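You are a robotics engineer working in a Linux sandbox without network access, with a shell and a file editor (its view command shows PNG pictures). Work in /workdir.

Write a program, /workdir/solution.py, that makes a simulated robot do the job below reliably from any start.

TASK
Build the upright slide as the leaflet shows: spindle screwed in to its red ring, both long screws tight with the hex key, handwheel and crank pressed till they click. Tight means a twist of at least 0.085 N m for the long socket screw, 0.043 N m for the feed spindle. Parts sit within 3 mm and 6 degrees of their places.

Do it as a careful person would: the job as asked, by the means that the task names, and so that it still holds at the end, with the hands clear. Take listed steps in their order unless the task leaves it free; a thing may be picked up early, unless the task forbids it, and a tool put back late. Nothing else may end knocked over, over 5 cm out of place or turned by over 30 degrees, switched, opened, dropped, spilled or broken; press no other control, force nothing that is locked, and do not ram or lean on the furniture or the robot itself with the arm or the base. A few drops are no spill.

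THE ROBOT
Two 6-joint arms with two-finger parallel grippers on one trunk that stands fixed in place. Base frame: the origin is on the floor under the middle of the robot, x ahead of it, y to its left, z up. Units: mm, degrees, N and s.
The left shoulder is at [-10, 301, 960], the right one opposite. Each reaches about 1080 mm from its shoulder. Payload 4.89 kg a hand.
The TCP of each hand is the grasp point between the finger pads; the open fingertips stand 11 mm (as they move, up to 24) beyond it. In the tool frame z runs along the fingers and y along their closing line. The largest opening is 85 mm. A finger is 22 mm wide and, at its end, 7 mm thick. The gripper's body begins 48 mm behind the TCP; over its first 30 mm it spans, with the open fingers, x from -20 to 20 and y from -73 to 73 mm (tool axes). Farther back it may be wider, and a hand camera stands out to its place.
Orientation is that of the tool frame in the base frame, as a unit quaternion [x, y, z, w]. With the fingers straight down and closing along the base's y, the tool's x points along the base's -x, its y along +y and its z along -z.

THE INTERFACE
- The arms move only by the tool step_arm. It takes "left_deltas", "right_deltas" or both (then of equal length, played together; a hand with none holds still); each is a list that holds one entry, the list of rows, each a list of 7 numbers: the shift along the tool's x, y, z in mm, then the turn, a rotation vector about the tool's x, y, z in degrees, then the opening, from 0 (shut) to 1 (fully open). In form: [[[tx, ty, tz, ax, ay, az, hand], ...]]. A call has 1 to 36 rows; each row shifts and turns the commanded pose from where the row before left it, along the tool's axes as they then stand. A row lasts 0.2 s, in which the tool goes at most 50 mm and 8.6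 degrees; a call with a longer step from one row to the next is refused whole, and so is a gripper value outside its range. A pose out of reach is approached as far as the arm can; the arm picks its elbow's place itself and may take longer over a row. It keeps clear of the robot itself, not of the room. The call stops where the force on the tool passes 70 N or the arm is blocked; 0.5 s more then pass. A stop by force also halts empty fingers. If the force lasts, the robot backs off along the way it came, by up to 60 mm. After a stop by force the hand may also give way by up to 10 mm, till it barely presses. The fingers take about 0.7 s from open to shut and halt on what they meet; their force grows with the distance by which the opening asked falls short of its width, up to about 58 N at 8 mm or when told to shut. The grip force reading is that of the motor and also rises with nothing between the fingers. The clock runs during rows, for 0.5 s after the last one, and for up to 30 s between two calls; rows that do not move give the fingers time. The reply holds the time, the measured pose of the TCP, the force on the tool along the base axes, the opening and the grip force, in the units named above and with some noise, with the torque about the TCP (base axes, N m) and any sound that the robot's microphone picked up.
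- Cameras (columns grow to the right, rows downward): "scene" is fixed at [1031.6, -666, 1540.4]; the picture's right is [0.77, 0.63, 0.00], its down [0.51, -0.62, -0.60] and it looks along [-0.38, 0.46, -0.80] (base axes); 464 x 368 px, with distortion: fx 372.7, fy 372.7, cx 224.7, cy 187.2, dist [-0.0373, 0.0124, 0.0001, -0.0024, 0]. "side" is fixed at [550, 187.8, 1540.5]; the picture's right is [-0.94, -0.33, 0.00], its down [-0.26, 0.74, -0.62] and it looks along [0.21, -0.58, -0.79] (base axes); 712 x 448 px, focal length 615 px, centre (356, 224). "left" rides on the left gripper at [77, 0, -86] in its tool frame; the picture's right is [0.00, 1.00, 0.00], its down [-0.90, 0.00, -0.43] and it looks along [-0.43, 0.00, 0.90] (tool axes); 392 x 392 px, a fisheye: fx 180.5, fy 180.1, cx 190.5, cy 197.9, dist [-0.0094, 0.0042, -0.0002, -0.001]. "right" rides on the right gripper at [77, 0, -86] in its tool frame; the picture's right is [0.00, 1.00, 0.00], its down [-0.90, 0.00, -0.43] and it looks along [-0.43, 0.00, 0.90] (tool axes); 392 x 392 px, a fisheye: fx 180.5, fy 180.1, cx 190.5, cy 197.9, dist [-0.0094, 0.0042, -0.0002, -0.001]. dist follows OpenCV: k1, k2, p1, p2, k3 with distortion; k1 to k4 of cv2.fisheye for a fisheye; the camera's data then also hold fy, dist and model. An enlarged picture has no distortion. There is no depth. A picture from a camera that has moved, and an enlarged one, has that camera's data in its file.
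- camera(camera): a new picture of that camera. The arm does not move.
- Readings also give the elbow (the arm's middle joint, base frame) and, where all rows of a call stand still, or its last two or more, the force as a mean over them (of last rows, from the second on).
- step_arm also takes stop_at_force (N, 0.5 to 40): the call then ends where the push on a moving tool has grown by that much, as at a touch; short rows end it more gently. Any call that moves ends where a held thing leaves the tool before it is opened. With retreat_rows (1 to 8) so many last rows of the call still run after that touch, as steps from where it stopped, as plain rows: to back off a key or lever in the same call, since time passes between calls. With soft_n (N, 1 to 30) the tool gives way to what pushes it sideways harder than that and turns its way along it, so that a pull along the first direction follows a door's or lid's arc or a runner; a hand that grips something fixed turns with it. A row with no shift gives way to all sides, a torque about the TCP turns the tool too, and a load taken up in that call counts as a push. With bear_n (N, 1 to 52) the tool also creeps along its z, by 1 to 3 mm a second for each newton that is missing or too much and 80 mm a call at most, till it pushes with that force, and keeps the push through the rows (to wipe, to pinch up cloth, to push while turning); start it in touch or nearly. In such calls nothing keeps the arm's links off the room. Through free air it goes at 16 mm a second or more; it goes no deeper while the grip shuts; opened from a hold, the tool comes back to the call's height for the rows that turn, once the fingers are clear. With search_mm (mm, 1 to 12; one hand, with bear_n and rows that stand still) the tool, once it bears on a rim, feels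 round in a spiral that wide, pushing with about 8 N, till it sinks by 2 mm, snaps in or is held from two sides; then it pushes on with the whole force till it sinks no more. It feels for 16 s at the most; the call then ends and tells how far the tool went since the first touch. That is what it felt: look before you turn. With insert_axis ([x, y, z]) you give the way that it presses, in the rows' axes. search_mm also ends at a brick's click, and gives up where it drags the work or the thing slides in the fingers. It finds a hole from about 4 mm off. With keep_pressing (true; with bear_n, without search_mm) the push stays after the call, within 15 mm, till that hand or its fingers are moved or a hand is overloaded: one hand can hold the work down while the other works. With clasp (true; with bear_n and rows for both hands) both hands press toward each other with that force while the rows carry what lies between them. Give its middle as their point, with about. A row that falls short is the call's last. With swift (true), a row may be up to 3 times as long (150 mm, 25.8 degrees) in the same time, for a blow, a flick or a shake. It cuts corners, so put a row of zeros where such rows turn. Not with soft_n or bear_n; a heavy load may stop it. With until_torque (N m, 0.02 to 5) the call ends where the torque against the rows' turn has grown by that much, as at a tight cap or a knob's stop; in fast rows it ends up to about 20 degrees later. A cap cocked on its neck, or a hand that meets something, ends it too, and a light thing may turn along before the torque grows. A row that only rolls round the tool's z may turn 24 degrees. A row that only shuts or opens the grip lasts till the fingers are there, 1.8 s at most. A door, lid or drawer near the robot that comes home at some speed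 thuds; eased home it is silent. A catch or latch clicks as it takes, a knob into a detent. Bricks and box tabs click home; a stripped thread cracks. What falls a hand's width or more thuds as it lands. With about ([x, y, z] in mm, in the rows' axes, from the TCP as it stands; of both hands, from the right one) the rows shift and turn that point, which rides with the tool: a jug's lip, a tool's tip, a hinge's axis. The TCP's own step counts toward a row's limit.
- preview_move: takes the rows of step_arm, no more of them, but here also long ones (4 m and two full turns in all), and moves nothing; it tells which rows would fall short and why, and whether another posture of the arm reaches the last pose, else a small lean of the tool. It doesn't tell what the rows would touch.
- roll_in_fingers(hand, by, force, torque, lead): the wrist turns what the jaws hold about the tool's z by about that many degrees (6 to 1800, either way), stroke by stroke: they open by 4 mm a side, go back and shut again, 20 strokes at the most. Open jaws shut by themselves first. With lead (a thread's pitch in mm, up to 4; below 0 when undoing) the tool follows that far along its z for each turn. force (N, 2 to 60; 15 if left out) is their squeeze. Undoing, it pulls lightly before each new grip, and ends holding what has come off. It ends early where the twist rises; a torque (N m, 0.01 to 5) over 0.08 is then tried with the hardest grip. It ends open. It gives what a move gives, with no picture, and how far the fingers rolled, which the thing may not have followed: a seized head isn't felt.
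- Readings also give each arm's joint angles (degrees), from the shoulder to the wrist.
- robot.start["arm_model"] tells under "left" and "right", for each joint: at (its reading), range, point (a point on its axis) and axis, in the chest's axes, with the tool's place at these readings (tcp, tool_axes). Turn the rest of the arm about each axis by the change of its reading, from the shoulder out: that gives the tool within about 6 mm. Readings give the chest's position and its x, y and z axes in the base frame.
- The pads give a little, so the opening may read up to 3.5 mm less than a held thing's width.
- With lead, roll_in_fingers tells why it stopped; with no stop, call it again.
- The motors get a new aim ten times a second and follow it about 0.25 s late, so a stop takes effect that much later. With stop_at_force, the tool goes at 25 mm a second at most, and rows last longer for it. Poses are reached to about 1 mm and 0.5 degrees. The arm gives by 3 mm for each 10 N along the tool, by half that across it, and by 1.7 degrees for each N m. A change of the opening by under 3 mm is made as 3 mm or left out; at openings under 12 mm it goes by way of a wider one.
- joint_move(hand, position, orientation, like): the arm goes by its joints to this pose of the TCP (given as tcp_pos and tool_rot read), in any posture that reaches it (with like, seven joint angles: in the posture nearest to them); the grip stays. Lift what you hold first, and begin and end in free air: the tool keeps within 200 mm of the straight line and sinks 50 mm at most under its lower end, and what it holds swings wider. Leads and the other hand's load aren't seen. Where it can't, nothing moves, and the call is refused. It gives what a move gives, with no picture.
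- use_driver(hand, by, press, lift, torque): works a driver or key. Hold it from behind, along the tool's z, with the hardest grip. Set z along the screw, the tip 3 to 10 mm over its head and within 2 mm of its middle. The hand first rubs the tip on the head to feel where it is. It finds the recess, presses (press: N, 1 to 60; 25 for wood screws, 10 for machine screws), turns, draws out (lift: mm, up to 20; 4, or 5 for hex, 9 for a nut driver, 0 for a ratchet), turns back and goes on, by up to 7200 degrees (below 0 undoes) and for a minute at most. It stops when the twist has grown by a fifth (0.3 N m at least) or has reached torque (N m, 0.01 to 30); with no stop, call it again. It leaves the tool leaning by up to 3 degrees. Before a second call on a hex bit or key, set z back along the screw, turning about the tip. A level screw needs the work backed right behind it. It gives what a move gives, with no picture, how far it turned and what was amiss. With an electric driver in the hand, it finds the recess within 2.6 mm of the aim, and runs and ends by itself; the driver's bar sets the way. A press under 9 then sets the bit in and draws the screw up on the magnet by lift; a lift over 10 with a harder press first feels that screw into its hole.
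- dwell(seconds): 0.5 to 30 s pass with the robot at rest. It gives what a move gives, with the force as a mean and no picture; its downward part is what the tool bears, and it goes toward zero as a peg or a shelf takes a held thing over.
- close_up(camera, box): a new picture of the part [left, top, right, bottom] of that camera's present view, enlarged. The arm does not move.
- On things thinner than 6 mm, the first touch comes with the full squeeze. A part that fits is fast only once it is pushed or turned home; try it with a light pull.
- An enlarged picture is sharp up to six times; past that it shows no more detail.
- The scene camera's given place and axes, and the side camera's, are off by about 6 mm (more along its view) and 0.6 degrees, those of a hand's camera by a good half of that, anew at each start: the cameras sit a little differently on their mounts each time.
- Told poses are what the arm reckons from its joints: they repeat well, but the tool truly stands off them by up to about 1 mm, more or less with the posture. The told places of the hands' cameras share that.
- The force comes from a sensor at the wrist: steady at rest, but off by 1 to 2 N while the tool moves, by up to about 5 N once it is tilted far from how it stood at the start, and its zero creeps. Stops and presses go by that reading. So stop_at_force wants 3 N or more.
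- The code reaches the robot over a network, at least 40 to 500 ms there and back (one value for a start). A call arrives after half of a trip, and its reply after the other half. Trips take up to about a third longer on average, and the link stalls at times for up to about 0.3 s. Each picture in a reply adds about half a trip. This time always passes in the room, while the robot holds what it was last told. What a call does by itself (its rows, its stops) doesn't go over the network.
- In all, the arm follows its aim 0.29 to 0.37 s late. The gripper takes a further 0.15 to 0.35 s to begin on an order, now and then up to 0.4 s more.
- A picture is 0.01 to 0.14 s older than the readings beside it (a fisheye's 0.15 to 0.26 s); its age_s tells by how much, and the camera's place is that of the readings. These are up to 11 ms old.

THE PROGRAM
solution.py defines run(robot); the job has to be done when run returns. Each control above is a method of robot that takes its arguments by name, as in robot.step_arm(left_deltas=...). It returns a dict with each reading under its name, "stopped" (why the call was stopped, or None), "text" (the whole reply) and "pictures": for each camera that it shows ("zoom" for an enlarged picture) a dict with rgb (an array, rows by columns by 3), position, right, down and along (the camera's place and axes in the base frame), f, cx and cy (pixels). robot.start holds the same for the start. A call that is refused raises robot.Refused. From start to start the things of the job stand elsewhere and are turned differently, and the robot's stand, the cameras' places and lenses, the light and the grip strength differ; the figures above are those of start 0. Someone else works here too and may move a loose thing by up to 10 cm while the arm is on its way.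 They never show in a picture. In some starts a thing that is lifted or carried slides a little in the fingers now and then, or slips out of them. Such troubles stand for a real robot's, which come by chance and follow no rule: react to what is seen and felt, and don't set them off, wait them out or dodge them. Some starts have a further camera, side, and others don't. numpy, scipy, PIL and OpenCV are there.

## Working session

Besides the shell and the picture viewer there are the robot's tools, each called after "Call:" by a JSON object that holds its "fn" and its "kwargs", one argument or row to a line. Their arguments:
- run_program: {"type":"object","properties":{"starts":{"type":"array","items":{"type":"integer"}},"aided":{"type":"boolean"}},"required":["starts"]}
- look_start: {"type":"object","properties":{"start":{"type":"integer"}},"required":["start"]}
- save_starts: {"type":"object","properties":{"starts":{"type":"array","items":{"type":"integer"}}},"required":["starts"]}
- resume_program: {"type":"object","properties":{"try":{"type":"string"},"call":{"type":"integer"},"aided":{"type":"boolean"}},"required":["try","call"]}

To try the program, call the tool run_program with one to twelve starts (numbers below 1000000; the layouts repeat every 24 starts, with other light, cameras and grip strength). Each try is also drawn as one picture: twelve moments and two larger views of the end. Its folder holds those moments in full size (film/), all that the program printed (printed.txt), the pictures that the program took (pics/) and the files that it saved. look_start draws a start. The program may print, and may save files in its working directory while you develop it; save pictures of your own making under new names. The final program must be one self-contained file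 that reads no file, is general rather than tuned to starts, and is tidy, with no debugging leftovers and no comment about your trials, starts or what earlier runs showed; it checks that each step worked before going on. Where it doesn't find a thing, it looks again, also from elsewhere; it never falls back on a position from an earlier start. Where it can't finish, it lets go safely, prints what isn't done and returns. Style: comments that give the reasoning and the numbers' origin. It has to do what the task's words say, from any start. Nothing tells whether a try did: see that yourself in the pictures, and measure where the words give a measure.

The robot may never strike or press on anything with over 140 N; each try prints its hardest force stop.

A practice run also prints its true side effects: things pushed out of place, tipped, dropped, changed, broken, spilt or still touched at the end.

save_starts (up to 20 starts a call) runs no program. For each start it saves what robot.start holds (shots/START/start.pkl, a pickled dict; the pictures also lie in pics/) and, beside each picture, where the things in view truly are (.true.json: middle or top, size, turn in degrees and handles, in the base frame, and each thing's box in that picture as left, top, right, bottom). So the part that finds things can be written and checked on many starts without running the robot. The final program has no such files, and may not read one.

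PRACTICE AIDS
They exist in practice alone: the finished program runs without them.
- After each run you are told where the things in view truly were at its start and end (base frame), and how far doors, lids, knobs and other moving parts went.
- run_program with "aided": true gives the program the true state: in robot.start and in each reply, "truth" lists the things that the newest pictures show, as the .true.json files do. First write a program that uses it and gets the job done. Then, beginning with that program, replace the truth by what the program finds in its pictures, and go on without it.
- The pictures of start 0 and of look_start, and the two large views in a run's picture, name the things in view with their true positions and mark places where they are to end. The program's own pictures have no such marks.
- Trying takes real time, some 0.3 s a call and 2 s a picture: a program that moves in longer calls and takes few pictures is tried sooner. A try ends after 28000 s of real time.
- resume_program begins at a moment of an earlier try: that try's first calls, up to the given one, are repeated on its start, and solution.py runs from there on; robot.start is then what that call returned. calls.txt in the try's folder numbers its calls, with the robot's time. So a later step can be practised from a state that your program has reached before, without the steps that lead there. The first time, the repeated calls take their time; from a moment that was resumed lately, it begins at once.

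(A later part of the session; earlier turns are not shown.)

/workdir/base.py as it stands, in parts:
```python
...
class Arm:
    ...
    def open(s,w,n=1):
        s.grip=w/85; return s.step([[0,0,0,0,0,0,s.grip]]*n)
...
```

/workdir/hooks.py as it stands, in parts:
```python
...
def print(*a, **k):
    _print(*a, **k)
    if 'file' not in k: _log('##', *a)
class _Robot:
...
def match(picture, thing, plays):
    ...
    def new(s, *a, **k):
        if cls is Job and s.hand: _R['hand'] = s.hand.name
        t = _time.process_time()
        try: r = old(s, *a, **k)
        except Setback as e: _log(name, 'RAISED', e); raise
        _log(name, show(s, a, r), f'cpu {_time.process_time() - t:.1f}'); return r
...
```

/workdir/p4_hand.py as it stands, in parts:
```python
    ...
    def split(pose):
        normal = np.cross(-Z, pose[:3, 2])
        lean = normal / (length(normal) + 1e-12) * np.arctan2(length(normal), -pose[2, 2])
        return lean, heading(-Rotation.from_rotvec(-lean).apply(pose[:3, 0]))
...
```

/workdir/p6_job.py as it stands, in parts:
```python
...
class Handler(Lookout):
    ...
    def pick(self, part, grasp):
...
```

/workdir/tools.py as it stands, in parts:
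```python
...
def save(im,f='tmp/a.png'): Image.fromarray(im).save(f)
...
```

```bash
cd /workdir; for f in runs/030_*/log.txt runs/038_*/log.txt runs/040_*/log.txt; do python3 - $f <<'EOF'
import sys,re
f=sys.argv[1]; out=[]; pick=None; z=None
for l in open(f):
    m=re.match(r'\[\s*([\d.]+)\|',l)
    if not m: continue
    t=float(m.group(1))
    p=re.search(r"pick \('([a-z ]+)', '\[([^\]]*)\].*'hold', '\[([^\]]*)\]",l)
    if p: pick=(p.group(1),t,list(map(float,p.group(2).split()))); z=list(map(float,p.group(3).split()))
    h=re.search(r"measure_hold \(True, '\[([^\]]*)\]",l)
    if h and pick:
        n=list(map(float,h.group(1).split())); d=sum((a-b)**2 for a,b in zip(n,z))**.5
        if d>2.5: out.append(f'slide {pick[0]} {d:.1f} @+{t-pick[1]:.0f}s')
        z=n
    if 'left the tool' in l:
        q=list(map(float,re.search(r"\} \[([^\]]*)\]",l).group(1).split(',')))
        out.append(f'DROP {pick[0]} @+{t-pick[1]:.1f}s dxy {((q[0]-pick[2][0])**2+(q[1]-pick[2][1])**2)**.5:.0f} dz {q[2]-pick[2][2]:.0f}')
    if 'pick RAISED the' in l and 'left' in l: out.append('(in pick: '+l.split('RAISED the')[1].split(' left')[0]+')')
    if '##' in l and 'turned in' in l: out.append(f'TURNED {pick[0]} @+{t-pick[1]:.1f}')
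print(f[5:-8],*out,sep=' | ')
EOF
done; n=$(grep -n "table has turned" runs/040_start155/log.txt | head -1 | cut -d: -f1); sed -n "$((n-14)),$((n+8))p" runs/040_start155/log.txt | cut -c1-215
```

```text
030_start73
030_start75 | slide key 9.9 @+134s
030_start81
030_start82
030_start84 | slide column 16.7 @+7s | slide key 4.5 @+7s | DROP screw @+65.0s dxy 36 dz 38 | (in pick:  screw) | slide key 6.7 @+254s | slide key 9.9 @+517s
030_start87 | slide key 6.1 @+6s | slide screw 5.1 @+8s | slide screw 3.9 @+82s | slide screw 3.1 @+350s
038_start105 | DROP head plate @+1.6s dxy 1 dz 59 | slide head plate 4.1 @+10s | slide key 5.1 @+14s | slide key 2.8 @+51s | slide key 2.8 @+171s
038_start106
038_start108
038_start111 | slide key 6.8 @+11s | slide key 3.0 @+26s | slide key 3.4 @+99s | slide key 2.6 @+138s | DROP collar @+2.1s dxy 0 dz 167 | DROP crank @+30.8s dxy 99 dz 185
038_start117
038_start99 | slide key 3.5 @+155s
040_start144
040_start146
040_start148 | DROP buffer ring @+1.9s dxy 1 dz 133 | slide key 3.6 @+7s | slide key 5.2 @+48s | slide key 6.2 @+74s | DROP key @+105.8s dxy 274 dz 145
040_start149
040_start150 | slide buffer ring 2.6 @+16s | DROP table @+45.9s dxy 124 dz 87 | (in pick:  spindle) | slide key 4.1 @+110s | slide key 8.4 @+238s | DROP collar @+3.4s dxy 55 dz 103
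040_start151
040_start152
040_start155 | slide foot 4.5 @+5s | DROP buffer ring @+61.3s dxy 260 dz 36 | TURNED buffer ring @+61.3 | slide head plate 3.9 @+35s | slide key 8.1 @+45s | slide key 4.4 @+124s | DROP key @+128.8s dxy 250 dz 159
040_start156
040_start157 | DROP collar @+1.3s dxy 1 dz 59
040_start162
040_start163
[ 462.4|220] measure_hold (True, '[-0.04  0.23 24.09] z[-0.03  0.01 -1.  ] yaw 60') cpu 0.8
[ 471.6|224]   settle [  0.13  -0.05 -15.53] 1.75 [-0.48 -0.08  0.36] 0.12 [-0.48 -0.08 -0.04] 0.12 [ 0.42 -0.18 -0.24] 0.12 [ 0.42 -0.18 -0.24] 0.12
[ 475.6|225]     step_arm {'stop_at_force': 8, 'soft_n': 3} [847.8, -289.6, 856.1] F [0.5, 0.3, 0.1] T [-0.05, 0.09, 0.02] w 22.7 
[ 479.6|226]     step_arm {'stop_at_force': 8, 'soft_n': 3} [847.0, -288.9, 833.1] F [0.3, 0.8, 0.2] T [-0.13, 0.04, 0.01] w 22.7 
[ 483.6|227]     step_arm {'stop_at_force': 8, 'soft_n': 3} [847.5, -291.2, 811.0] F [0.0, 0.5, 0.2] T [-0.06, 0.02, 0.01] w 22.7 
[ 483.6|227] lower_onto ('miss', array([ 0.38, -1.42,  1.44])) cpu 0.8
[ 493.1|233] look tilt 0 dist 251 f 399 cpu 0.2
[ 493.1|233] attempt ('=======', 'fit', [('buffer ring', 24.0)], True) cpu 3.0
[ 497.2|236] look tilt 0 dist 161 f 425 cpu 0.2
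[ 497.2|236]   match28 find_again table q0.98 [-0.14  0.36  0.13] [ 794.1  -206.74  739.49] truth slide table [ 1.34 -1.22  0.51] tilt 0
[ 497.2|236]   match29 find_again face q0.88 [-0.16 -0.73 -7.53] [ 794.13 -206.49  739.49] 
[ 504.4|239]   settle [ -0.54   0.42 -14.7 ] 0.40 [-0.04 -0.38 -0.2 ] 0.40
[ 507.5|240]     step_arm {'stop_at_force': 6} [794.7, -202.5, 781.5] F [0.7, 1.1, -0.1] T [-0.16, 0.11, 0.02] w 48.0 
[ 511.2|242]     step_arm {} [794.4, -202.8, 799.4] F [0.4, -0.3, -0.4] T [-0.1, 0.08, 0.0] w 17.3 stopped in row 3 (right hand): the held thing left the tool; the comma
[ 511.2|242] pick RAISED the table has turned in the fingers
[ 511.2|242] ##   setback: the table has turned in the fingers
[ 522.1|243]     step_arm {'stop_at_force': 10} [794.0, -203.3, 1039.8] F [-0.6, 0.4, -2.2] T [-0.06, -0.07, -0.01] w 17.3 
[ 532.7|245]     step_arm {'stop_at_force': 5} [815.7, -180.0, 932.0] F [0.4, 1.0, -1.6] T [-0.16, 0.05, 0.01] w 17.3 
[ 540.9|246]     step_arm {'stop_at_force': 5} [815.6, -180.3, 824.0] F [0.6, 0.6, -2.0] T [-0.11, 0.08, 0.02] w 17.3 
[ 543.8|247]     step_arm {'stop_at_force': 5} [815.3, -180.6, 801.7] F [0.4, 0.7, -0.6] T [-0.13, 0.06, 0.02] w 17.3 stopped in row 10 (right hand): the force on the tool changed by as mu
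[ 549.1|250] shed None cpu 0.4
[ 554.3|253] look tilt 0 dist 319 f 310 cpu 0.2
[ 557.2|255] look tilt 8 dist 321 f 91 cpu 0.2
```

```bash
cd /workdir; grep -h "key\|##\|survey\|stopped" runs/040_start148/log.txt | awk -F'[][|]' '$2>1019' | cut -c1-200 | head -24; echo; grep -h "key\|##\|survey\|stopped" runs/040_start155/log.txt | awk -F'[][|]' '$2>1331' | cut -c1-200 | head -30; python3 - <<'EOF'
from PIL import Image
a=Image.open('runs/040_start148/film.png').crop((0,600,1280,1000)); b=Image.open('runs/040_start155/film.png').crop((0,600,1280,1000))
c=Image.new('RGB',(1280,800)); c.paste(a,(0,0)); c.paste(b,(0,400)); c.save('tmp/v.png')
EOF
```

```text
[1020.9|447]     step_arm {} [891.9, -288.1, 991.6] F [1.1, 0.0, -0.4] T [0.02, 0.15, 0.01] w 0.0 stopped in row 6 (right hand): the held thing left the tool; the comma heard: thud
[1020.9|447] ##   setback: the key left the fingers
[1024.4|449]   match70 inspect key q0.30 [ 0.61 -1.85  7.33] [ 892.61 -288.21  867.75] 
[1024.4|449] ##   setback: the key is not where it was
[1066.7|475] survey [('handwheel', [903.0, -447.0, 750.0]), ('collar', [899.0, -130.0, 747.0]), ('crank', [760.0, -186.0, 748.0])] cpu 5.0
[1072.5|477]   match71 inspect key q0.29 [-0.05 -0.27  3.18] [ 892.75 -288.16  867.73] 
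[1072.5|477] ##   setback: the key is not where it was
[1105.3|502] survey [('handwheel', [903.0, -447.0, 750.0]), ('collar', [899.0, -130.0, 747.0]), ('crank', [760.0, -186.0, 748.0])] cpu 5.0
[1111.7|504]   match72 inspect key q0.24 [ 0.55 -0.31  3.14] [ 892.75 -288.16  867.73] 
[1111.7|504] ##   setback: the key is not where it was
[1159.0|531] survey [('handwheel', [903.0, -447.0, 750.0]), ('collar', [899.0, -130.0, 747.0]), ('crank', [760.0, -186.0, 748.0])] cpu 4.8
[1164.6|533]   match73 inspect key q0.25 [ 2.13 -2.06  7.28] [ 892.61 -288.22  867.75] 
[1164.6|533] ##   setback: the key is not where it was
[1215.6|560] survey [('handwheel', [903.0, -447.0, 750.0]), ('collar', [899.0, -130.0, 747.0]), ('crank', [760.0, -186.0, 748.0]), ('key', [823.0, -372.0, 749.0])] cpu 4.3
[1220.7|562]   match74 find_again key q0.33 [-0.82  4.8  -2.48] [ 799.46 -417.96  749.26] 
[1220.7|562]   match76 find_again key q0.33 [-2.54  7.32 -3.75] [ 800.66 -418.35  749.26] 
[1220.7|562] ##   setback: the key is not where it was

[1332.2|548]     step_arm {} [891.9, -270.8, 1003.5] F [-0.1, 1.2, 2.6] T [-0.18, -0.04, 0.0] w 0.0 stopped in row 5 (right hand): the held thing left the tool; the comma
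[1332.2|548] ##   setback: the key left the fingers
[1334.9|550]   match78 inspect key q0.57 [-12.39   3.62   1.93] [ 892.38 -270.02  865.66] truth blue hex key [-11.09  -8.32   3.07] tilt 17
[1334.9|550] ##   setback: the key is not where it was
[1382.1|576] survey [('handwheel', [936.0, -398.0, 747.0]), ('collar', [769.0, -254.0, 745.0]), ('crank', [731.0, -141.0, 746.0])] cpu 4.7
[1387.9|578]   match79 inspect key q0.40 [-1.35  5.26  2.65] [ 892.35 -269.96  865.67] 
[1387.9|578] ##   setback: the key is not where it was
[1425.8|603] survey [('handwheel', [936.0, -398.0, 747.0]), ('collar', [769.0, -254.0, 745.0]), ('crank', [731.0, -141.0, 746.0])] cpu 4.5
[1432.1|605]   match80 inspect key q0.51 [-9.1  -0.41 -1.36] [ 892.49 -270.16  865.66] 
[1432.1|605] ##   setback: the key is not where it was
[1486.9|632] survey [('handwheel', [936.0, -398.0, 747.0]), ('collar', [769.0, -254.0, 745.0]), ('crank', [731.0, -141.0, 746.0])] cpu 4.9
[1494.5|635]   match81 inspect key q0.45 [-8.21 -1.78 -0.85] [ 892.47 -270.21  865.66] 
[1494.5|635] ##   setback: the key is not where it was
[1530.1|658] survey [('handwheel', [936.0, -398.0, 747.0]), ('collar', [769.0, -254.0, 745.0]), ('crank', [731.0, -141.0, 746.0])] cpu 5.4
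[1530.1|658] ##   setback: no place from which to look
[1530.1|658] ##   setback: no place from which to look
[1530.1|658] ##   setback: no place from which to look
[1530.1|658] ##   setback: no place from which to look
[1530.1|658] ##   setback: no place from which to look
[1530.1|658] ##   setback: no place from which to look
[1530.1|658] ##   setback: no place from which to look
[1530.1|658] ## Not done: tightening a screw; tightening a screw; putting the key back; fitting the collar; fitting the handwheel; pressing the handwheel home; fitting the crank; pressing the crank ho
```

View /workdir/tmp/v.png

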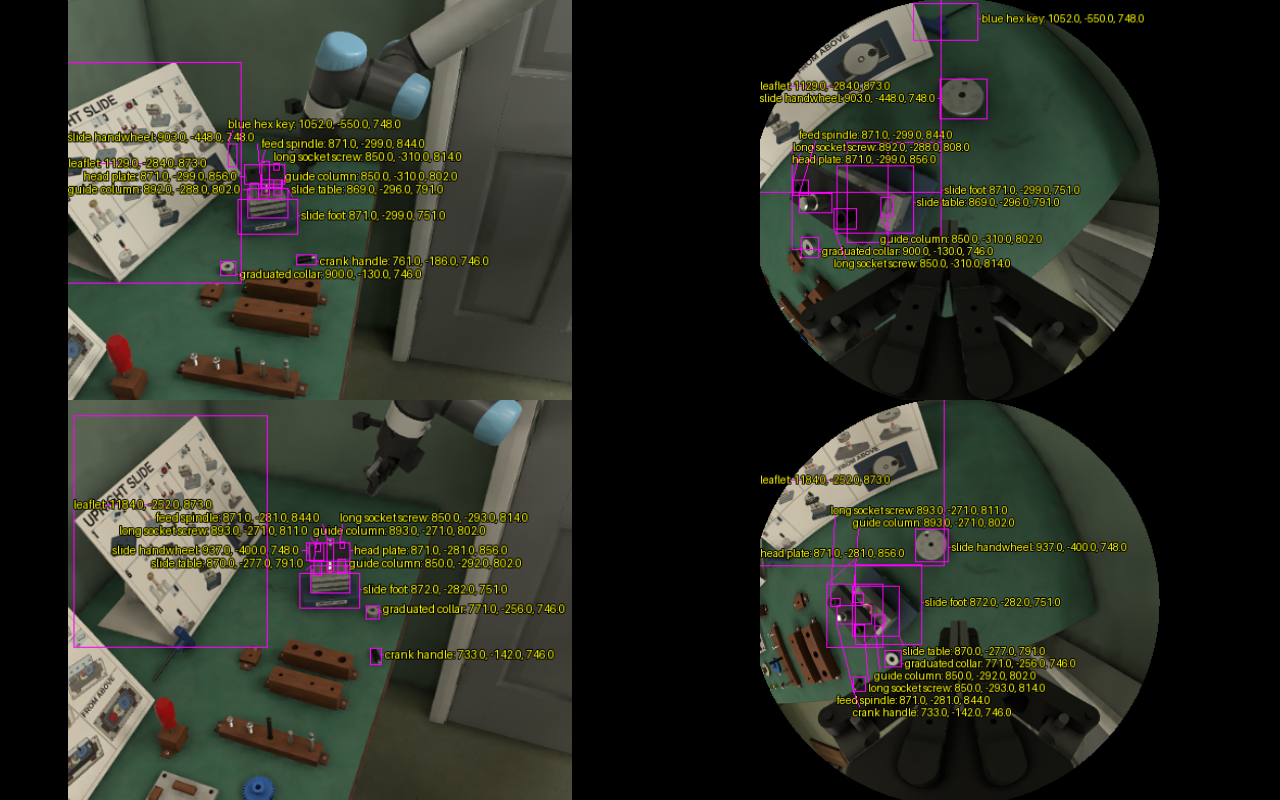

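```bash
cd /workdir && wc -l p*.py && cat p1_shapes.py
```

```text
   310 p1_shapes.py
   254 p2_vision.py
   165 p3_bench.py
   460 p4_hand.py
   102 p5_grasp.py
   812 p6_job.py
    38 plan_test.py
  2141 total
"""Builds the upright slide of the leaflet with one arm and its hand camera.

The program finds the bench by its bolted racks, calibrates the hand camera on the columns
that stand there and surveys the loose parts.  Each part is then measured from straight above,
picked up, measured again in the fingers, and lowered onto its freshly measured seat until it
is felt to rest at the right height.

Units are mm, degrees and N.  Poses are 4x4 matrices, in the base frame unless said otherwise.
"""
import contextlib
import copy
import functools
import itertools
from collections import namedtuple

import cv2
import numpy as np
from scipy import ndimage
from scipy.optimize import least_squares
from scipy.spatial.transform import Rotation


class Setback(Exception):
    """A step did not work out; it may be tried again."""


class Unreachable(Setback):
    """The arm has no place from which to look at something."""


class Dropped(Setback):
    """A part has left the fingers."""

    def __init__(self, part):
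        super().__init__(f"the {part.name} left the fingers")
        self.part = part


# ------------------------------------------------------------------------------------ poses

X, Y, Z = np.eye(3)


def shift(vector):
    pose = np.eye(4)
    pose[:3, 3] = vector
    return pose


def turn(axis, degrees, pivot=(0, 0, 0)):
    pose = np.eye(4)
    pose[:3, :3] = cv2.Rodrigues(np.radians(degrees) * np.asarray(axis, float))[0]
    pose[:3, 3] = pivot - pose[:3, :3] @ pivot
    return pose


def upright(position, yaw=0.0):
    return shift(position) @ turn(Z, yaw)


def tool_pose(position, yaw, lean=0.0):
    """Fingers down and closing across `yaw`; a lean tips them toward that direction."""
    return upright(position, yaw) @ turn(Y, 180 - lean)


def moved_to(pose, position):
    return shift(position - pose[:3, 3]) @ pose


def carry(pose, points):
    return np.asarray(points, float) @ pose[:3, :3].T + pose[:3, 3]


def inverse(pose):
    return np.linalg.inv(pose)


def length(vectors):
    return np.linalg.norm(vectors, axis=-1)


def heading(vector):
    return np.degrees(np.arctan2(vector[1], vector[0]))


def wrapped(degrees):
    return (degrees + 180) % 360 - 180


def rotation_between(start, end):
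    """The rotation vector from one pose to another, in the first one's axes."""
    return Rotation.from_matrix(start[:3, :3].T @ end[:3, :3]).as_rotvec(degrees=True)


# ----------------------------------------------------------------------------------- shapes

class Shape:
    """Boxes and turned bodies, for distances, and their edges, for matching with pictures."""

    def __init__(self):
        self.middles, self.halves, self.is_round = [], [], []
        self.low, self.high = np.full(3, np.inf), np.full(3, -np.inf)
        self.circles, self.lines, self.barrels = [], [], []
        self.fillets = []

    def solid(self, xs, ys, zs, is_round=False):
        low, high = np.sort(np.array([xs, ys, zs], float)).T
        self.low, self.high = np.minimum(self.low, low), np.maximum(self.high, high)
        self.middles.append((low + high) / 2)
        self.halves.append((high - low) / 2)
        self.is_round.append(is_round)
        return self

    def box(self, xs, ys, zs, chamfer=0.0):
        """A block with its edges; the chamfer runs round its top."""
        def outline(inset, z):
            return [np.array([xs[i] + inset * (1 - 2 * i), ys[j] + inset * (1 - 2 * j), z])
                    for i, j in ((0, 0), (1, 0), (1, 1), (0, 1))]
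        loops = [outline(0, zs[0]), outline(0, zs[1] - chamfer)]
        self.lines += zip(*loops)
        for loop in loops + [outline(chamfer, zs[1])] * (chamfer > 0):
            self.lines += zip(loop, loop[1:] + loop[:1])
        return self.solid(xs, ys, zs)

    def rounded(self, xs, ys, zs, radius):
        """A block with rounded edges, which show only where they are part of its outline."""
        sides = np.array([xs, ys, zs], float)
        for along in range(3):
            for signs in itertools.product((-1, 1), repeat=2):
                outward = np.insert(signs, along, 0)
                middle = sides.mean(1) + outward * (np.ptp(sides, axis=1) / 2 - radius)
                half = np.eye(3)[along] * (np.ptp(sides[along]) / 2 - radius)
                self.fillets.append((middle - half, middle + half, radius, outward))
        return self.solid(*sides + np.array([0.3, -0.3]) * radius)

    def turned(self, *profile):
        """A body of revolution about z from its (radius, height) profile, bottom to top."""
        self.circles += [(np.array([0.0, 0.0, z]), radius, 0) for radius, z in profile]
        for (r0, z0), (r1, z1) in zip(profile, profile[1:]):
            radius = min(r0, r1)
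            if z1 > z0:
                self.solid((-radius, radius), (-radius, radius), (z0, z1), is_round=True)
                self.barrels += [(radius, z0, z1)] * (r0 == r1)
        return self

    def holes(self, xs, z, bore, mouth=None):
        """Holes along the x axis; where the mouth is chamfered, the bore begins that much deeper."""
        circles = [(bore, 0)] if mouth is None else [(bore, mouth - bore), (mouth, 0)]
        self.circles += [(np.array([x, 0.0, z]), *circle) for x in xs for circle in circles]
        return self

    @property
    def is_rod(self):
        return np.argmax(self.high - self.low) == 2

    def distance(self, points):
        """The signed distance of points, given in the shape's frame, from its surface."""
        halves, is_round = np.array(self.halves), np.array(self.is_round)
        offset = abs(points[..., None, :] - np.array(self.middles))
        beyond = offset - halves
        radial = np.hypot(offset[..., 0], offset[..., 1]) - halves[:, 0]
        beyond[..., 0] = np.where(is_round, radial, beyond[..., 0])
        beyond[..., 1] = np.where(is_round, -np.inf, beyond[..., 1])
        return (length(np.maximum(beyond, 0)) + np.minimum(beyond.max(-1), 0)).min(-1)

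    def surface(self, spacing):
        """Points spread over the outside of every solid."""
        points = []
        for middle, half, is_round in zip(self.middles, self.halves, self.is_round):
            axes = [np.linspace(-1, 1, int(np.ceil(2 * h / spacing)) + 1) for h in half]
            grid = np.stack(np.meshgrid(*axes), -1).reshape(-1, 3)
            grid = grid[abs(grid).max(1) == 1]
            if is_round:
                grid[:, :2] /= np.maximum(1, length(grid[:, :2]))[:, None]
            points.append(middle + grid * half)
        return np.vstack(points)

    def edges(self, eye, spacing):
        """Points on all edges and on the outlines seen from `eye`, with their tangents."""
        lines, points, tangents = list(self.lines), [], []
        for radius, z0, z1 in self.barrels:
            if length(eye[:2]) > radius:
                for side in (-1, 1):
                    angle = np.arctan2(eye[1], eye[0]) + side * np.arccos(radius / length(eye[:2]))
                    base = radius * np.array([np.cos(angle), np.sin(angle), 0])
                    lines.append((base + z0 * Z, base + z1 * Z))
        for start, end, radius, outward in self.fillets:
            normal = np.cross(end - start, eye - start)
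            normal *= np.sign(normal @ outward) / length(normal)
            if (normal * outward >= 0).all():
                lines.append((start + radius * normal, end + radius * normal))
        for start, end in lines:
            count = max(1, int(length(end - start) / spacing))
            points.append(start + np.outer((np.arange(count) + 0.5) / count, end - start))
            tangents.append(np.tile((end - start) / length(end - start), (count, 1)))
        for middle, radius, depth in self.circles:
            middle = middle + depth * (eye - middle) * [1, 1, 0] / max(eye[2] - middle[2], 20)  # as it is seen
            # Small circles get more than their share of points: they mark where parts mate.
            count = 4 * max(8, int(np.pi * radius / spacing / 2))
            angles = np.arange(count) * 2 * np.pi / count
            outward = np.outer(np.cos(angles), X) + np.outer(np.sin(angles), Y)
            points.append(middle + radius * outward)
            tangents.append(np.cross(Z, outward))
        return np.vstack(points), np.vstack(tangents)


class Thing:
    """A shape at a pose, and the hole that it stands in, if any."""

    def __init__(self, shape, pose, name="", hole=None):
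        self.shape, self.pose, self.name, self.hole = shape, pose, name, hole

    @property
    def position(self):
        return self.pose[:3, 3]

    @property
    def middle(self):
        return carry(self.pose, (self.shape.low + self.shape.high) / 2)

    def corners(self):
        return carry(self.pose, list(itertools.product(*zip(self.shape.low, self.shape.high))))

    def distance(self, points, within=np.inf):
        """Signed distances; those of `within` and more are not worked out."""
        local = carry(inverse(self.pose), points)
        near = ((local > self.shape.low - within) & (local < self.shape.high + within)).all(-1)
        result = np.full(near.shape, float(within))
        if near.any():
            result[near] = self.shape.distance(local[near])
        return result


def suppose(thing, question, **changes):
    """The answer to a question if the thing had another pose or shape."""
    was = {name: getattr(thing, name) for name in changes}
    vars(thing).update(changes)
    try:
        return question()
    finally:
        vars(thing).update(was)


def in_sight(points, eye, things):
    """Which points are not hidden from the eye by any of the things."""
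    rays = eye - points
    # Fine steps near the point catch its own part; later ones are finer than a finger is thick.
    steps = np.concatenate([[0.7, 1.5, 2.5, 4], np.arange(6, length(rays).min() - 30, 4)])
    samples = points[:, None] + (rays / length(rays)[:, None])[:, None] * steps[:, None]
    seen = np.ones(len(points), bool)
    low, high = samples.min((0, 1)), samples.max((0, 1))
    for thing in things:
        corners = thing.corners()
        if (corners.max(0) > low).all() and (corners.min(0) < high).all():
            seen[seen] = (thing.distance(samples[seen], within=1) > -0.1).all(1)
    return seen


def face(*rims, bore=()):
    """Circles about the origin: the rims at the end of a rod and the mouth of a hole."""
    outer = max(*rims, *bore, 0)
    shape = Shape().solid((-outer, outer), (-outer, outer), (-0.1, 0), is_round=True)
    for circles in [*zip(rims), *[bore] * bool(bore)]:
        shape.holes([0], 0, *circles)
    return shape


# The parts, as measured in enlarged pictures.  Each stands on its origin as it does in the
# finished slide, with x along the line of the columns and the table's slots toward -y.
COLUMN_OFFSET = 24.0
CRANK_OFFSET = 19.0
BOTH_COLUMNS = (-COLUMN_OFFSET, COLUMN_OFFSET)
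SHAPES = {
    "foot": Shape().box((-58, 58), (-38, 38), (0, 22), 0.9).holes(BOTH_COLUMNS, 22, 7.1, 8.15),
    "column": Shape().turned((6.5, 0), (7, 0.5), (7, 99.5), (6.5, 100)).holes([0], 100, 3.2, 4.1),
    "buffer ring": Shape().turned((12, 0), (12, 7.8)).holes([0], 8, 7.2, 8.4),
    "table": Shape().box((-38, 38), (-21, 13), (0, 35.8)).holes(BOTH_COLUMNS, 36, 7.15)
                    .turned((9, 36), (9, 41.5), (8.5, 42)).holes([0], 42, 4.35, 5.7),
    "spindle": Shape().turned((4.2, 0), (5, 0.8), (5, 37.5), (9, 37.5), (9, 43.3), (5, 43.5),
                              (5, 75.3), (4, 75.5), (4, 84.1), (3.05, 85)),
    "thrust ring": Shape().turned((10, 0), (10, 6.6), (9.6, 7)).holes([0], 7, 5.1, 6.25),
    "head plate": Shape().box((-38, 38), (-16, 16), (0, 16), 0.8).holes([0], 16, 5.1, 5.9)
                         .holes(BOTH_COLUMNS, 16, 3.3, 4),
    "screw": Shape().turned((2.4, 0), (3, 0.6), (3, 118), (5, 118), (5, 123.5), (4.5, 124))
                    .holes([0], 124, 2.8),
    "key": Shape().turned((2.7, 0), (2.7, 70), (7.7, 70), (7.7, 91))
                  .rounded((-34, 34), (-8, 8), (90, 106), 4),
    "collar": Shape().turned((13, 0), (13, 11.8)).holes([0], 12, 5.1, 5.7),
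    "handwheel": Shape().turned((12, 0), (27, 6), (27, 15), (26, 16)).holes([0], 16, 4.05, 4.55)
                        .holes([CRANK_OFFSET], 16, 3.15),
    "crank": Shape().turned((2.4, 0), (3, 0.6), (3, 8), (6.4, 8), (6.4, 34.2), (4.7, 36)),
}
# Faces to aim by.
FOOT_HOLE, PLATE_HOLE, CRANK_HOLE = face(bore=(7.1, 8.15)), face(bore=(3.3, 4)), face(3.15)
COLUMN_TOP, NUT_MOUTH = face(6.5, 7, bore=(3.2, 4.1)), face(8.5, 9, bore=(4.35, 5.7))
SCREW_HEAD, COLLAR_TOP = face(2.8, 4.5, 5), face(13, bore=(5.1, 5.7))
SPINDLE_TOP = face(3.05, 4).holes([0], -9.6, 5)
ROUND_PARTS = ("column", "buffer ring", "spindle", "thrust ring", "screw", "collar", "handwheel", "crank")
# The ways in which a part that need not stay upright can lie, as a tilt and a roll about its own
# axis.  All but the first come only of a fall.
LYING = {"table": [(0, 0), (90, 90), (90, -90)], "head plate": [(0, 0), (90, 90)], "key": [(90, 90)],
         "column": [(90, 0)], "spindle": [(90, 0)], "screw": [(89, 0)], "crank": [(90, 0)]}


def rests(kind):
    """The poses in which a part can lie on z = 0, about the origin."""
    shape = SHAPES[kind]
    poses = [turn(Y, tilt) @ turn(Z, roll) for tilt, roll in LYING.get(kind, [(0, 0)])]
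    return [shift([*-Thing(shape, pose).middle[:2], -carry(pose, shape.surface(2))[:, 2].min()]) @ pose
            for pose in poses]
```

```bash
cd /workdir && cat p2_vision.py
```

```text
# ----------------------------------------------------------------------------------- vision

def camera_pose(data):
    pose = np.eye(4)
    pose[:3] = np.array([data["right"], data["down"], data["along"], data["position"]], float).T
    return pose


def project(lens, pose, points):
    """Pixels of points, for a camera with these lens data at this pose."""
    local = carry(inverse(pose), points)
    off_axis = length(local[..., :2]) + 1e-9
    if lens.get("model") == "fisheye":
        radius = np.arctan2(off_axis, local[..., 2])
    else:
        radius = np.minimum(off_axis / np.maximum(local[..., 2], 1e-6), 20)
    k1, k2 = lens.get("dist", (0, 0))[:2]
    scale = radius * (1 + k1 * radius ** 2 + k2 * radius ** 4) / off_axis
    focal = np.array([lens["f"], lens.get("fy", lens["f"])])
    return local[..., :2] * scale[..., None] * focal + [lens["cx"], lens["cy"]]


def sample(image, pixels):
    """The image at an array of pixels; zero outside it."""
    flat = pixels.reshape(-1, 2).astype(np.float32)
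    rows = np.resize(flat, (-(-len(flat) // 1024), 1024, 2))  # OpenCV limits a map's sides
    values = cv2.remap(image, rows, None, cv2.INTER_LINEAR)
    return values.reshape(-1, *image.shape[2:])[:len(flat)].reshape(pixels.shape[:-1] + image.shape[2:])


def smooth(image, sigma):
    return cv2.GaussianBlur(image, (0, 0), sigma)


def edge_map(tone, blur):
    """Edge direction as a doubled angle, about 1 long on any clear edge, light or dark.

    Doubling makes an edge count the same whichever side is brighter, as shiny parts need.
    """
    soft = smooth(tone, blur)
    dx, dy = (cv2.Sobel(soft, cv2.CV_32F, *order, scale=1 / 8) for order in ((1, 0), (0, 1)))
    energy = (dx * dx + dy * dy).sum(-1)
    grain = 3 * np.median(energy) + (0.012 / blur) ** 2
    doubled = np.dstack([(dx * dx - dy * dy).sum(-1), 2 * (dx * dy).sum(-1)])
    return doubled / (0.5 * energy + smooth(energy, 1.5 * blur) + grain)[..., None]


class Picture:
    """A picture with its camera's pose and the things that may block the view."""

    def __init__(self, data, pose=None, tool=None, blockers=()):
        self.lens, self.tool, self.blockers = data, tool, list(blockers)
        self.pose = camera_pose(data) if pose is None else pose
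        # On a log scale, black parts show their edges as well as bright ones do.
        self.tone = np.log(np.asarray(data["rgb"], np.float32) + 8)
        self.edge_maps = {}

    @property
    def eye(self):
        return self.pose[:3, 3]

    def project(self, points):
        return project(self.lens, self.pose, points)

    def behind(self, things):
        """The same picture with more things that may block the view."""
        picture = copy.copy(self)
        picture.blockers = self.blockers + list(things)
        return picture

    def ray(self, pixels):
        """The directions of pixels of an enlarged picture."""
        across = (pixels - [self.lens["cx"], self.lens["cy"]]) / self.lens["f"]
        return across @ self.pose[:3, :2].T + self.pose[:3, 2]

    def holds(self, pixels, margin=3):
        return ((pixels > margin) & (pixels < np.array(self.tone.shape[1::-1]) - 1 - margin)).all(-1)

    def colours(self):
        """Log ratios green/red and green/blue and log brightness, all relative to the green mat.

        Set against the mat, they depend neither on the light nor on the camera's colour cast.
        """
        colours = smooth(self.tone, 0.8) @ np.float32([[-1, 0, 0], [1, 1, 1], [0, -1, 0]])
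        mat = (colours[..., 0] > 0.27) & (colours[..., 1] > 0.04)
        return colours - (np.median(colours[mat], 0) if mat.any() else np.float32([0.4, 0.2, 4.3]))

    def unblocked(self):
        """1 where an enlarged picture shows the room and 0 where it shows the hand and its load."""
        size = np.array(self.tone.shape[1::-1])
        pixels = (np.stack(np.meshgrid(range(50), range(50)), -1) + 0.5) * size / 50
        points = self.eye + self.ray(pixels)[..., None, :] * np.arange(40, 240, 6)[:, None]
        hidden = np.zeros((50, 50), bool)
        for thing in self.blockers:
            hidden |= (thing.distance(points, within=4) < 3).any(-1)
        return cv2.resize(np.float32(~hidden), size)

    def likeness(self, colour, points):
        """How nearly each point shows this colour, from 0 to 1; 0 where it can't be seen."""
        mean, spread = np.float32(colour)
        image = np.exp(-(((self.colours - mean) / spread) ** 2).sum(-1) / 2)
        return sample(np.minimum(1.5 * image, 1) * self.unblocked, self.project(points))

    def edge_strength(self, pixels, normals, blur):
        """How well the picture shows an edge with this normal at each pixel, up to about 1."""
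        if blur not in self.edge_maps:
            self.edge_maps[blur] = edge_map(self.tone, blur)
        nx, ny = normals[..., 0], normals[..., 1]
        doubled = sample(self.edge_maps[blur], pixels)
        return doubled[..., 0] * (nx * nx - ny * ny) + doubled[..., 1] * 2 * nx * ny


# One way in which a thing may be off: a shift along the axis or, with a pivot, a turn about it.
Play = namedtuple("Play", "axis span pivot", defaults=[None])
Match = namedtuple("Match", "pose quality amounts")


def displaced(pose, plays, amounts):
    for play, amount in zip(plays, amounts):
        step = shift(play.axis * amount) if play.pivot is None else turn(play.axis, amount, play.pivot)
        pose = step @ pose
    return pose


def flat_play(middle, reach, yaw=0.0):
    """The plays of a thing that rests on a level face; turns come first, so the pivot holds."""
    return [Play(Z, yaw, np.array(middle))] * (yaw > 0) + [Play(X, reach), Play(Y, reach)]


class Outline:
    """The edges of a thing that a picture should show, and how they move with its plays."""

    def __init__(self, picture, itself, plays, amounts):
        self.picture, self.start, self.plays = picture, itself.pose, plays
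        shape, here = itself.shape, displaced(itself.pose, plays, amounts)
        spacing = length(shape.high - shape.low) / 90
        points, tangents = shape.edges(carry(inverse(here), picture.eye), spacing)
        world = carry(here, points)
        rays = world - picture.eye
        end_on = length(np.cross(tangents @ here[:3, :3].T, rays)) < 0.2 * length(rays)
        keep = picture.holds(picture.project(world)) & ~end_on
        if keep.any():
            others = [thing for thing in picture.blockers if thing is not itself]
            keep[keep] = in_sight(world[keep], picture.eye, [Thing(shape, here), *others])
        self.points, self.tangents = points[keep], tangents[keep]

    def at(self, amounts):
        """Pixels, their normals, and the pixels' motion per unit of each play."""
        def pixels(points, change=0):
            return self.picture.project(carry(displaced(self.start, self.plays, amounts + change), points))
        base = pixels(self.points)
        along = pixels(self.points + 0.1 * self.tangents) - base
        normals = along[:, ::-1] * [1, -1] / (length(along)[:, None] + 1e-9)
        motion = [(pixels(self.points, 0.1 * unit) - base) / 0.1 for unit in np.eye(len(amounts))]
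        return base, normals, np.stack(motion, -1)


def match(picture, thing, plays):
    """Moves a thing within its plays until its edges lie on the picture's.

    A grid search on blurred edges proposes places, least squares refines each, and the one with
    the greatest share of its edges in the picture wins: that share is the quality.
    """
    spans, nothing = np.array([play.span for play in plays], float), np.zeros(len(plays))
    outline = Outline(picture, thing, plays, nothing)
    if len(outline.points) < 20:
        return Match(thing.pose, 0.0, nothing)
    pixels, normals, motion = outline.at(nothing)
    reach = spans * np.sqrt((motion ** 2).sum(1).mean(0))
    for blur in (1.5, 2.2, 3.3, 5, 7.5):
        counts = 2 * np.round(reach / (1.3 * blur)).astype(int) + 1
        if counts.prod() < 12000:
            break
    axes = [np.linspace(-span, span, n) if n > 1 else [0.0] for span, n in zip(spans, counts)]
    grid = np.stack(np.meshgrid(*axes, indexing="ij"), -1)
    few = np.random.default_rng(0).permutation(len(pixels))[:160]
    trial = pixels[few] + np.tensordot(grid, motion[few], ([-1], [-1]))
    score = picture.edge_strength(trial, normals[few], blur).mean(-1)
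    peaks = score == ndimage.maximum_filter(score, 3)
    results = []
    for amounts in grid[peaks][np.argsort(-score[peaks])[:4]]:
        outline = Outline(picture, thing, plays, amounts)
        if len(outline.points) >= 20:
            results.append(refine(outline, amounts, spans, blur))
    return max(results, key=lambda result: result.quality, default=Match(thing.pose, 0.0, nothing))


def refine(outline, amounts, spans, first_blur):
    """Pulls each edge point toward the nearest strong edge across it, at ever finer blur."""
    picture = outline.picture
    for blur in [blur for blur in (7.5, 5, 3.3, 2.2, 1.5, 1, 1) if blur <= first_blur]:
        offsets = np.linspace(-2.5, 2.5, 21) * blur
        for _ in range(2):
            pixels, normals, motion = outline.at(amounts)
            across = pixels[:, None] + normals[:, None] * offsets[:, None]
            strength = picture.edge_strength(across, normals[:, None], blur)
            best = (strength * np.exp(-(offsets / blur) ** 2 / 18)).argmax(1)
            miss, height = offsets[best], np.clip(strength.max(1), 0, 1)
            slope, change = np.einsum("ni,nik->nk", normals, motion), np.zeros(len(amounts))
            for _ in range(4):
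                weight = height ** 2 / (1 + ((miss - slope @ change) / (0.7 * blur)) ** 2)
                # Errors of the model are shared by its points, so they count as 20 measurements.
                weight *= 20 / len(weight) / blur ** 2
                prior = np.diag((2 / spans) ** 2)
                change = np.linalg.solve(slope.T * weight @ slope + prior,
                                         slope.T * weight @ miss - prior @ amounts)
            amounts = amounts + change
    pixels, normals, _ = outline.at(amounts)
    near = pixels[:, None] + normals[:, None] * np.array([-0.8, 0, 0.8])[:, None]
    quality = np.clip(picture.edge_strength(near, normals[:, None], 1).max(1) / 0.5, 0, 1).mean()
    return Match(displaced(outline.start, outline.plays, amounts), float(quality), amounts)


def edge_fit(picture, thing):
    """The mean strength of the picture's edges along a thing's, as it stands."""
    outline = Outline(picture, thing, [Play(X, 1)], np.zeros(1))
    if len(outline.points) == 0:
        return 0.0
    pixels, normals, _ = outline.at(np.zeros(1))
    return picture.edge_strength(pixels, normals, 1.5).mean()


def footprints(evidence, grid, shape, rest, yaws, count):
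    """The poses at which a shape's footprint is best filled with evidence and set off from its
    surroundings, each with a score of up to 1.

    `evidence` runs from -1 to 1 over a regular `grid` of points, whose columns follow the base's
    x and whose rows its y.  `rest` sets the shape down on z = 0, about the origin.
    """
    cell = grid[0, 1, 0] - grid[0, 0, 0]
    thing = Thing(shape, rest)
    half = int(length(thing.corners()[:, :2]).max() / cell) + 4
    steps = np.arange(-half, half + 1) * cell
    heights = np.linspace(0, thing.corners()[:, 2].max(), 7)
    gap = thing.distance(np.stack(np.meshgrid(steps, steps, heights), -1), 4 * cell).min(-1)
    inside, around = gap < 0, (gap > cell / 2) & (gap < 3.5 * cell)
    template = np.float32(inside / inside.sum() - around / around.sum()) / 2
    scores = []
    for yaw in yaws:
        turned = cv2.warpAffine(template, cv2.getRotationMatrix2D((half, half), -yaw, 1), template.shape)
        scores.append(cv2.filter2D(np.float32(evidence), -1, turned, borderType=cv2.BORDER_CONSTANT))
    best, which = np.max(scores, 0), np.argmax(scores, 0)
    peaks = np.argwhere(best == ndimage.maximum_filter(best, half))
    peaks = sorted(map(tuple, peaks), key=lambda peak: -best[peak])[:count]
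    return [(best[peak], upright(grid[peak], yaws[which[peak]]) @ rest) for peak in peaks]


def level_grid(middle, reach, cell):
    steps = np.arange(-reach, reach, cell)
    return np.stack(np.meshgrid(steps, steps, [0.0]), -1)[:, :, 0] + middle
```

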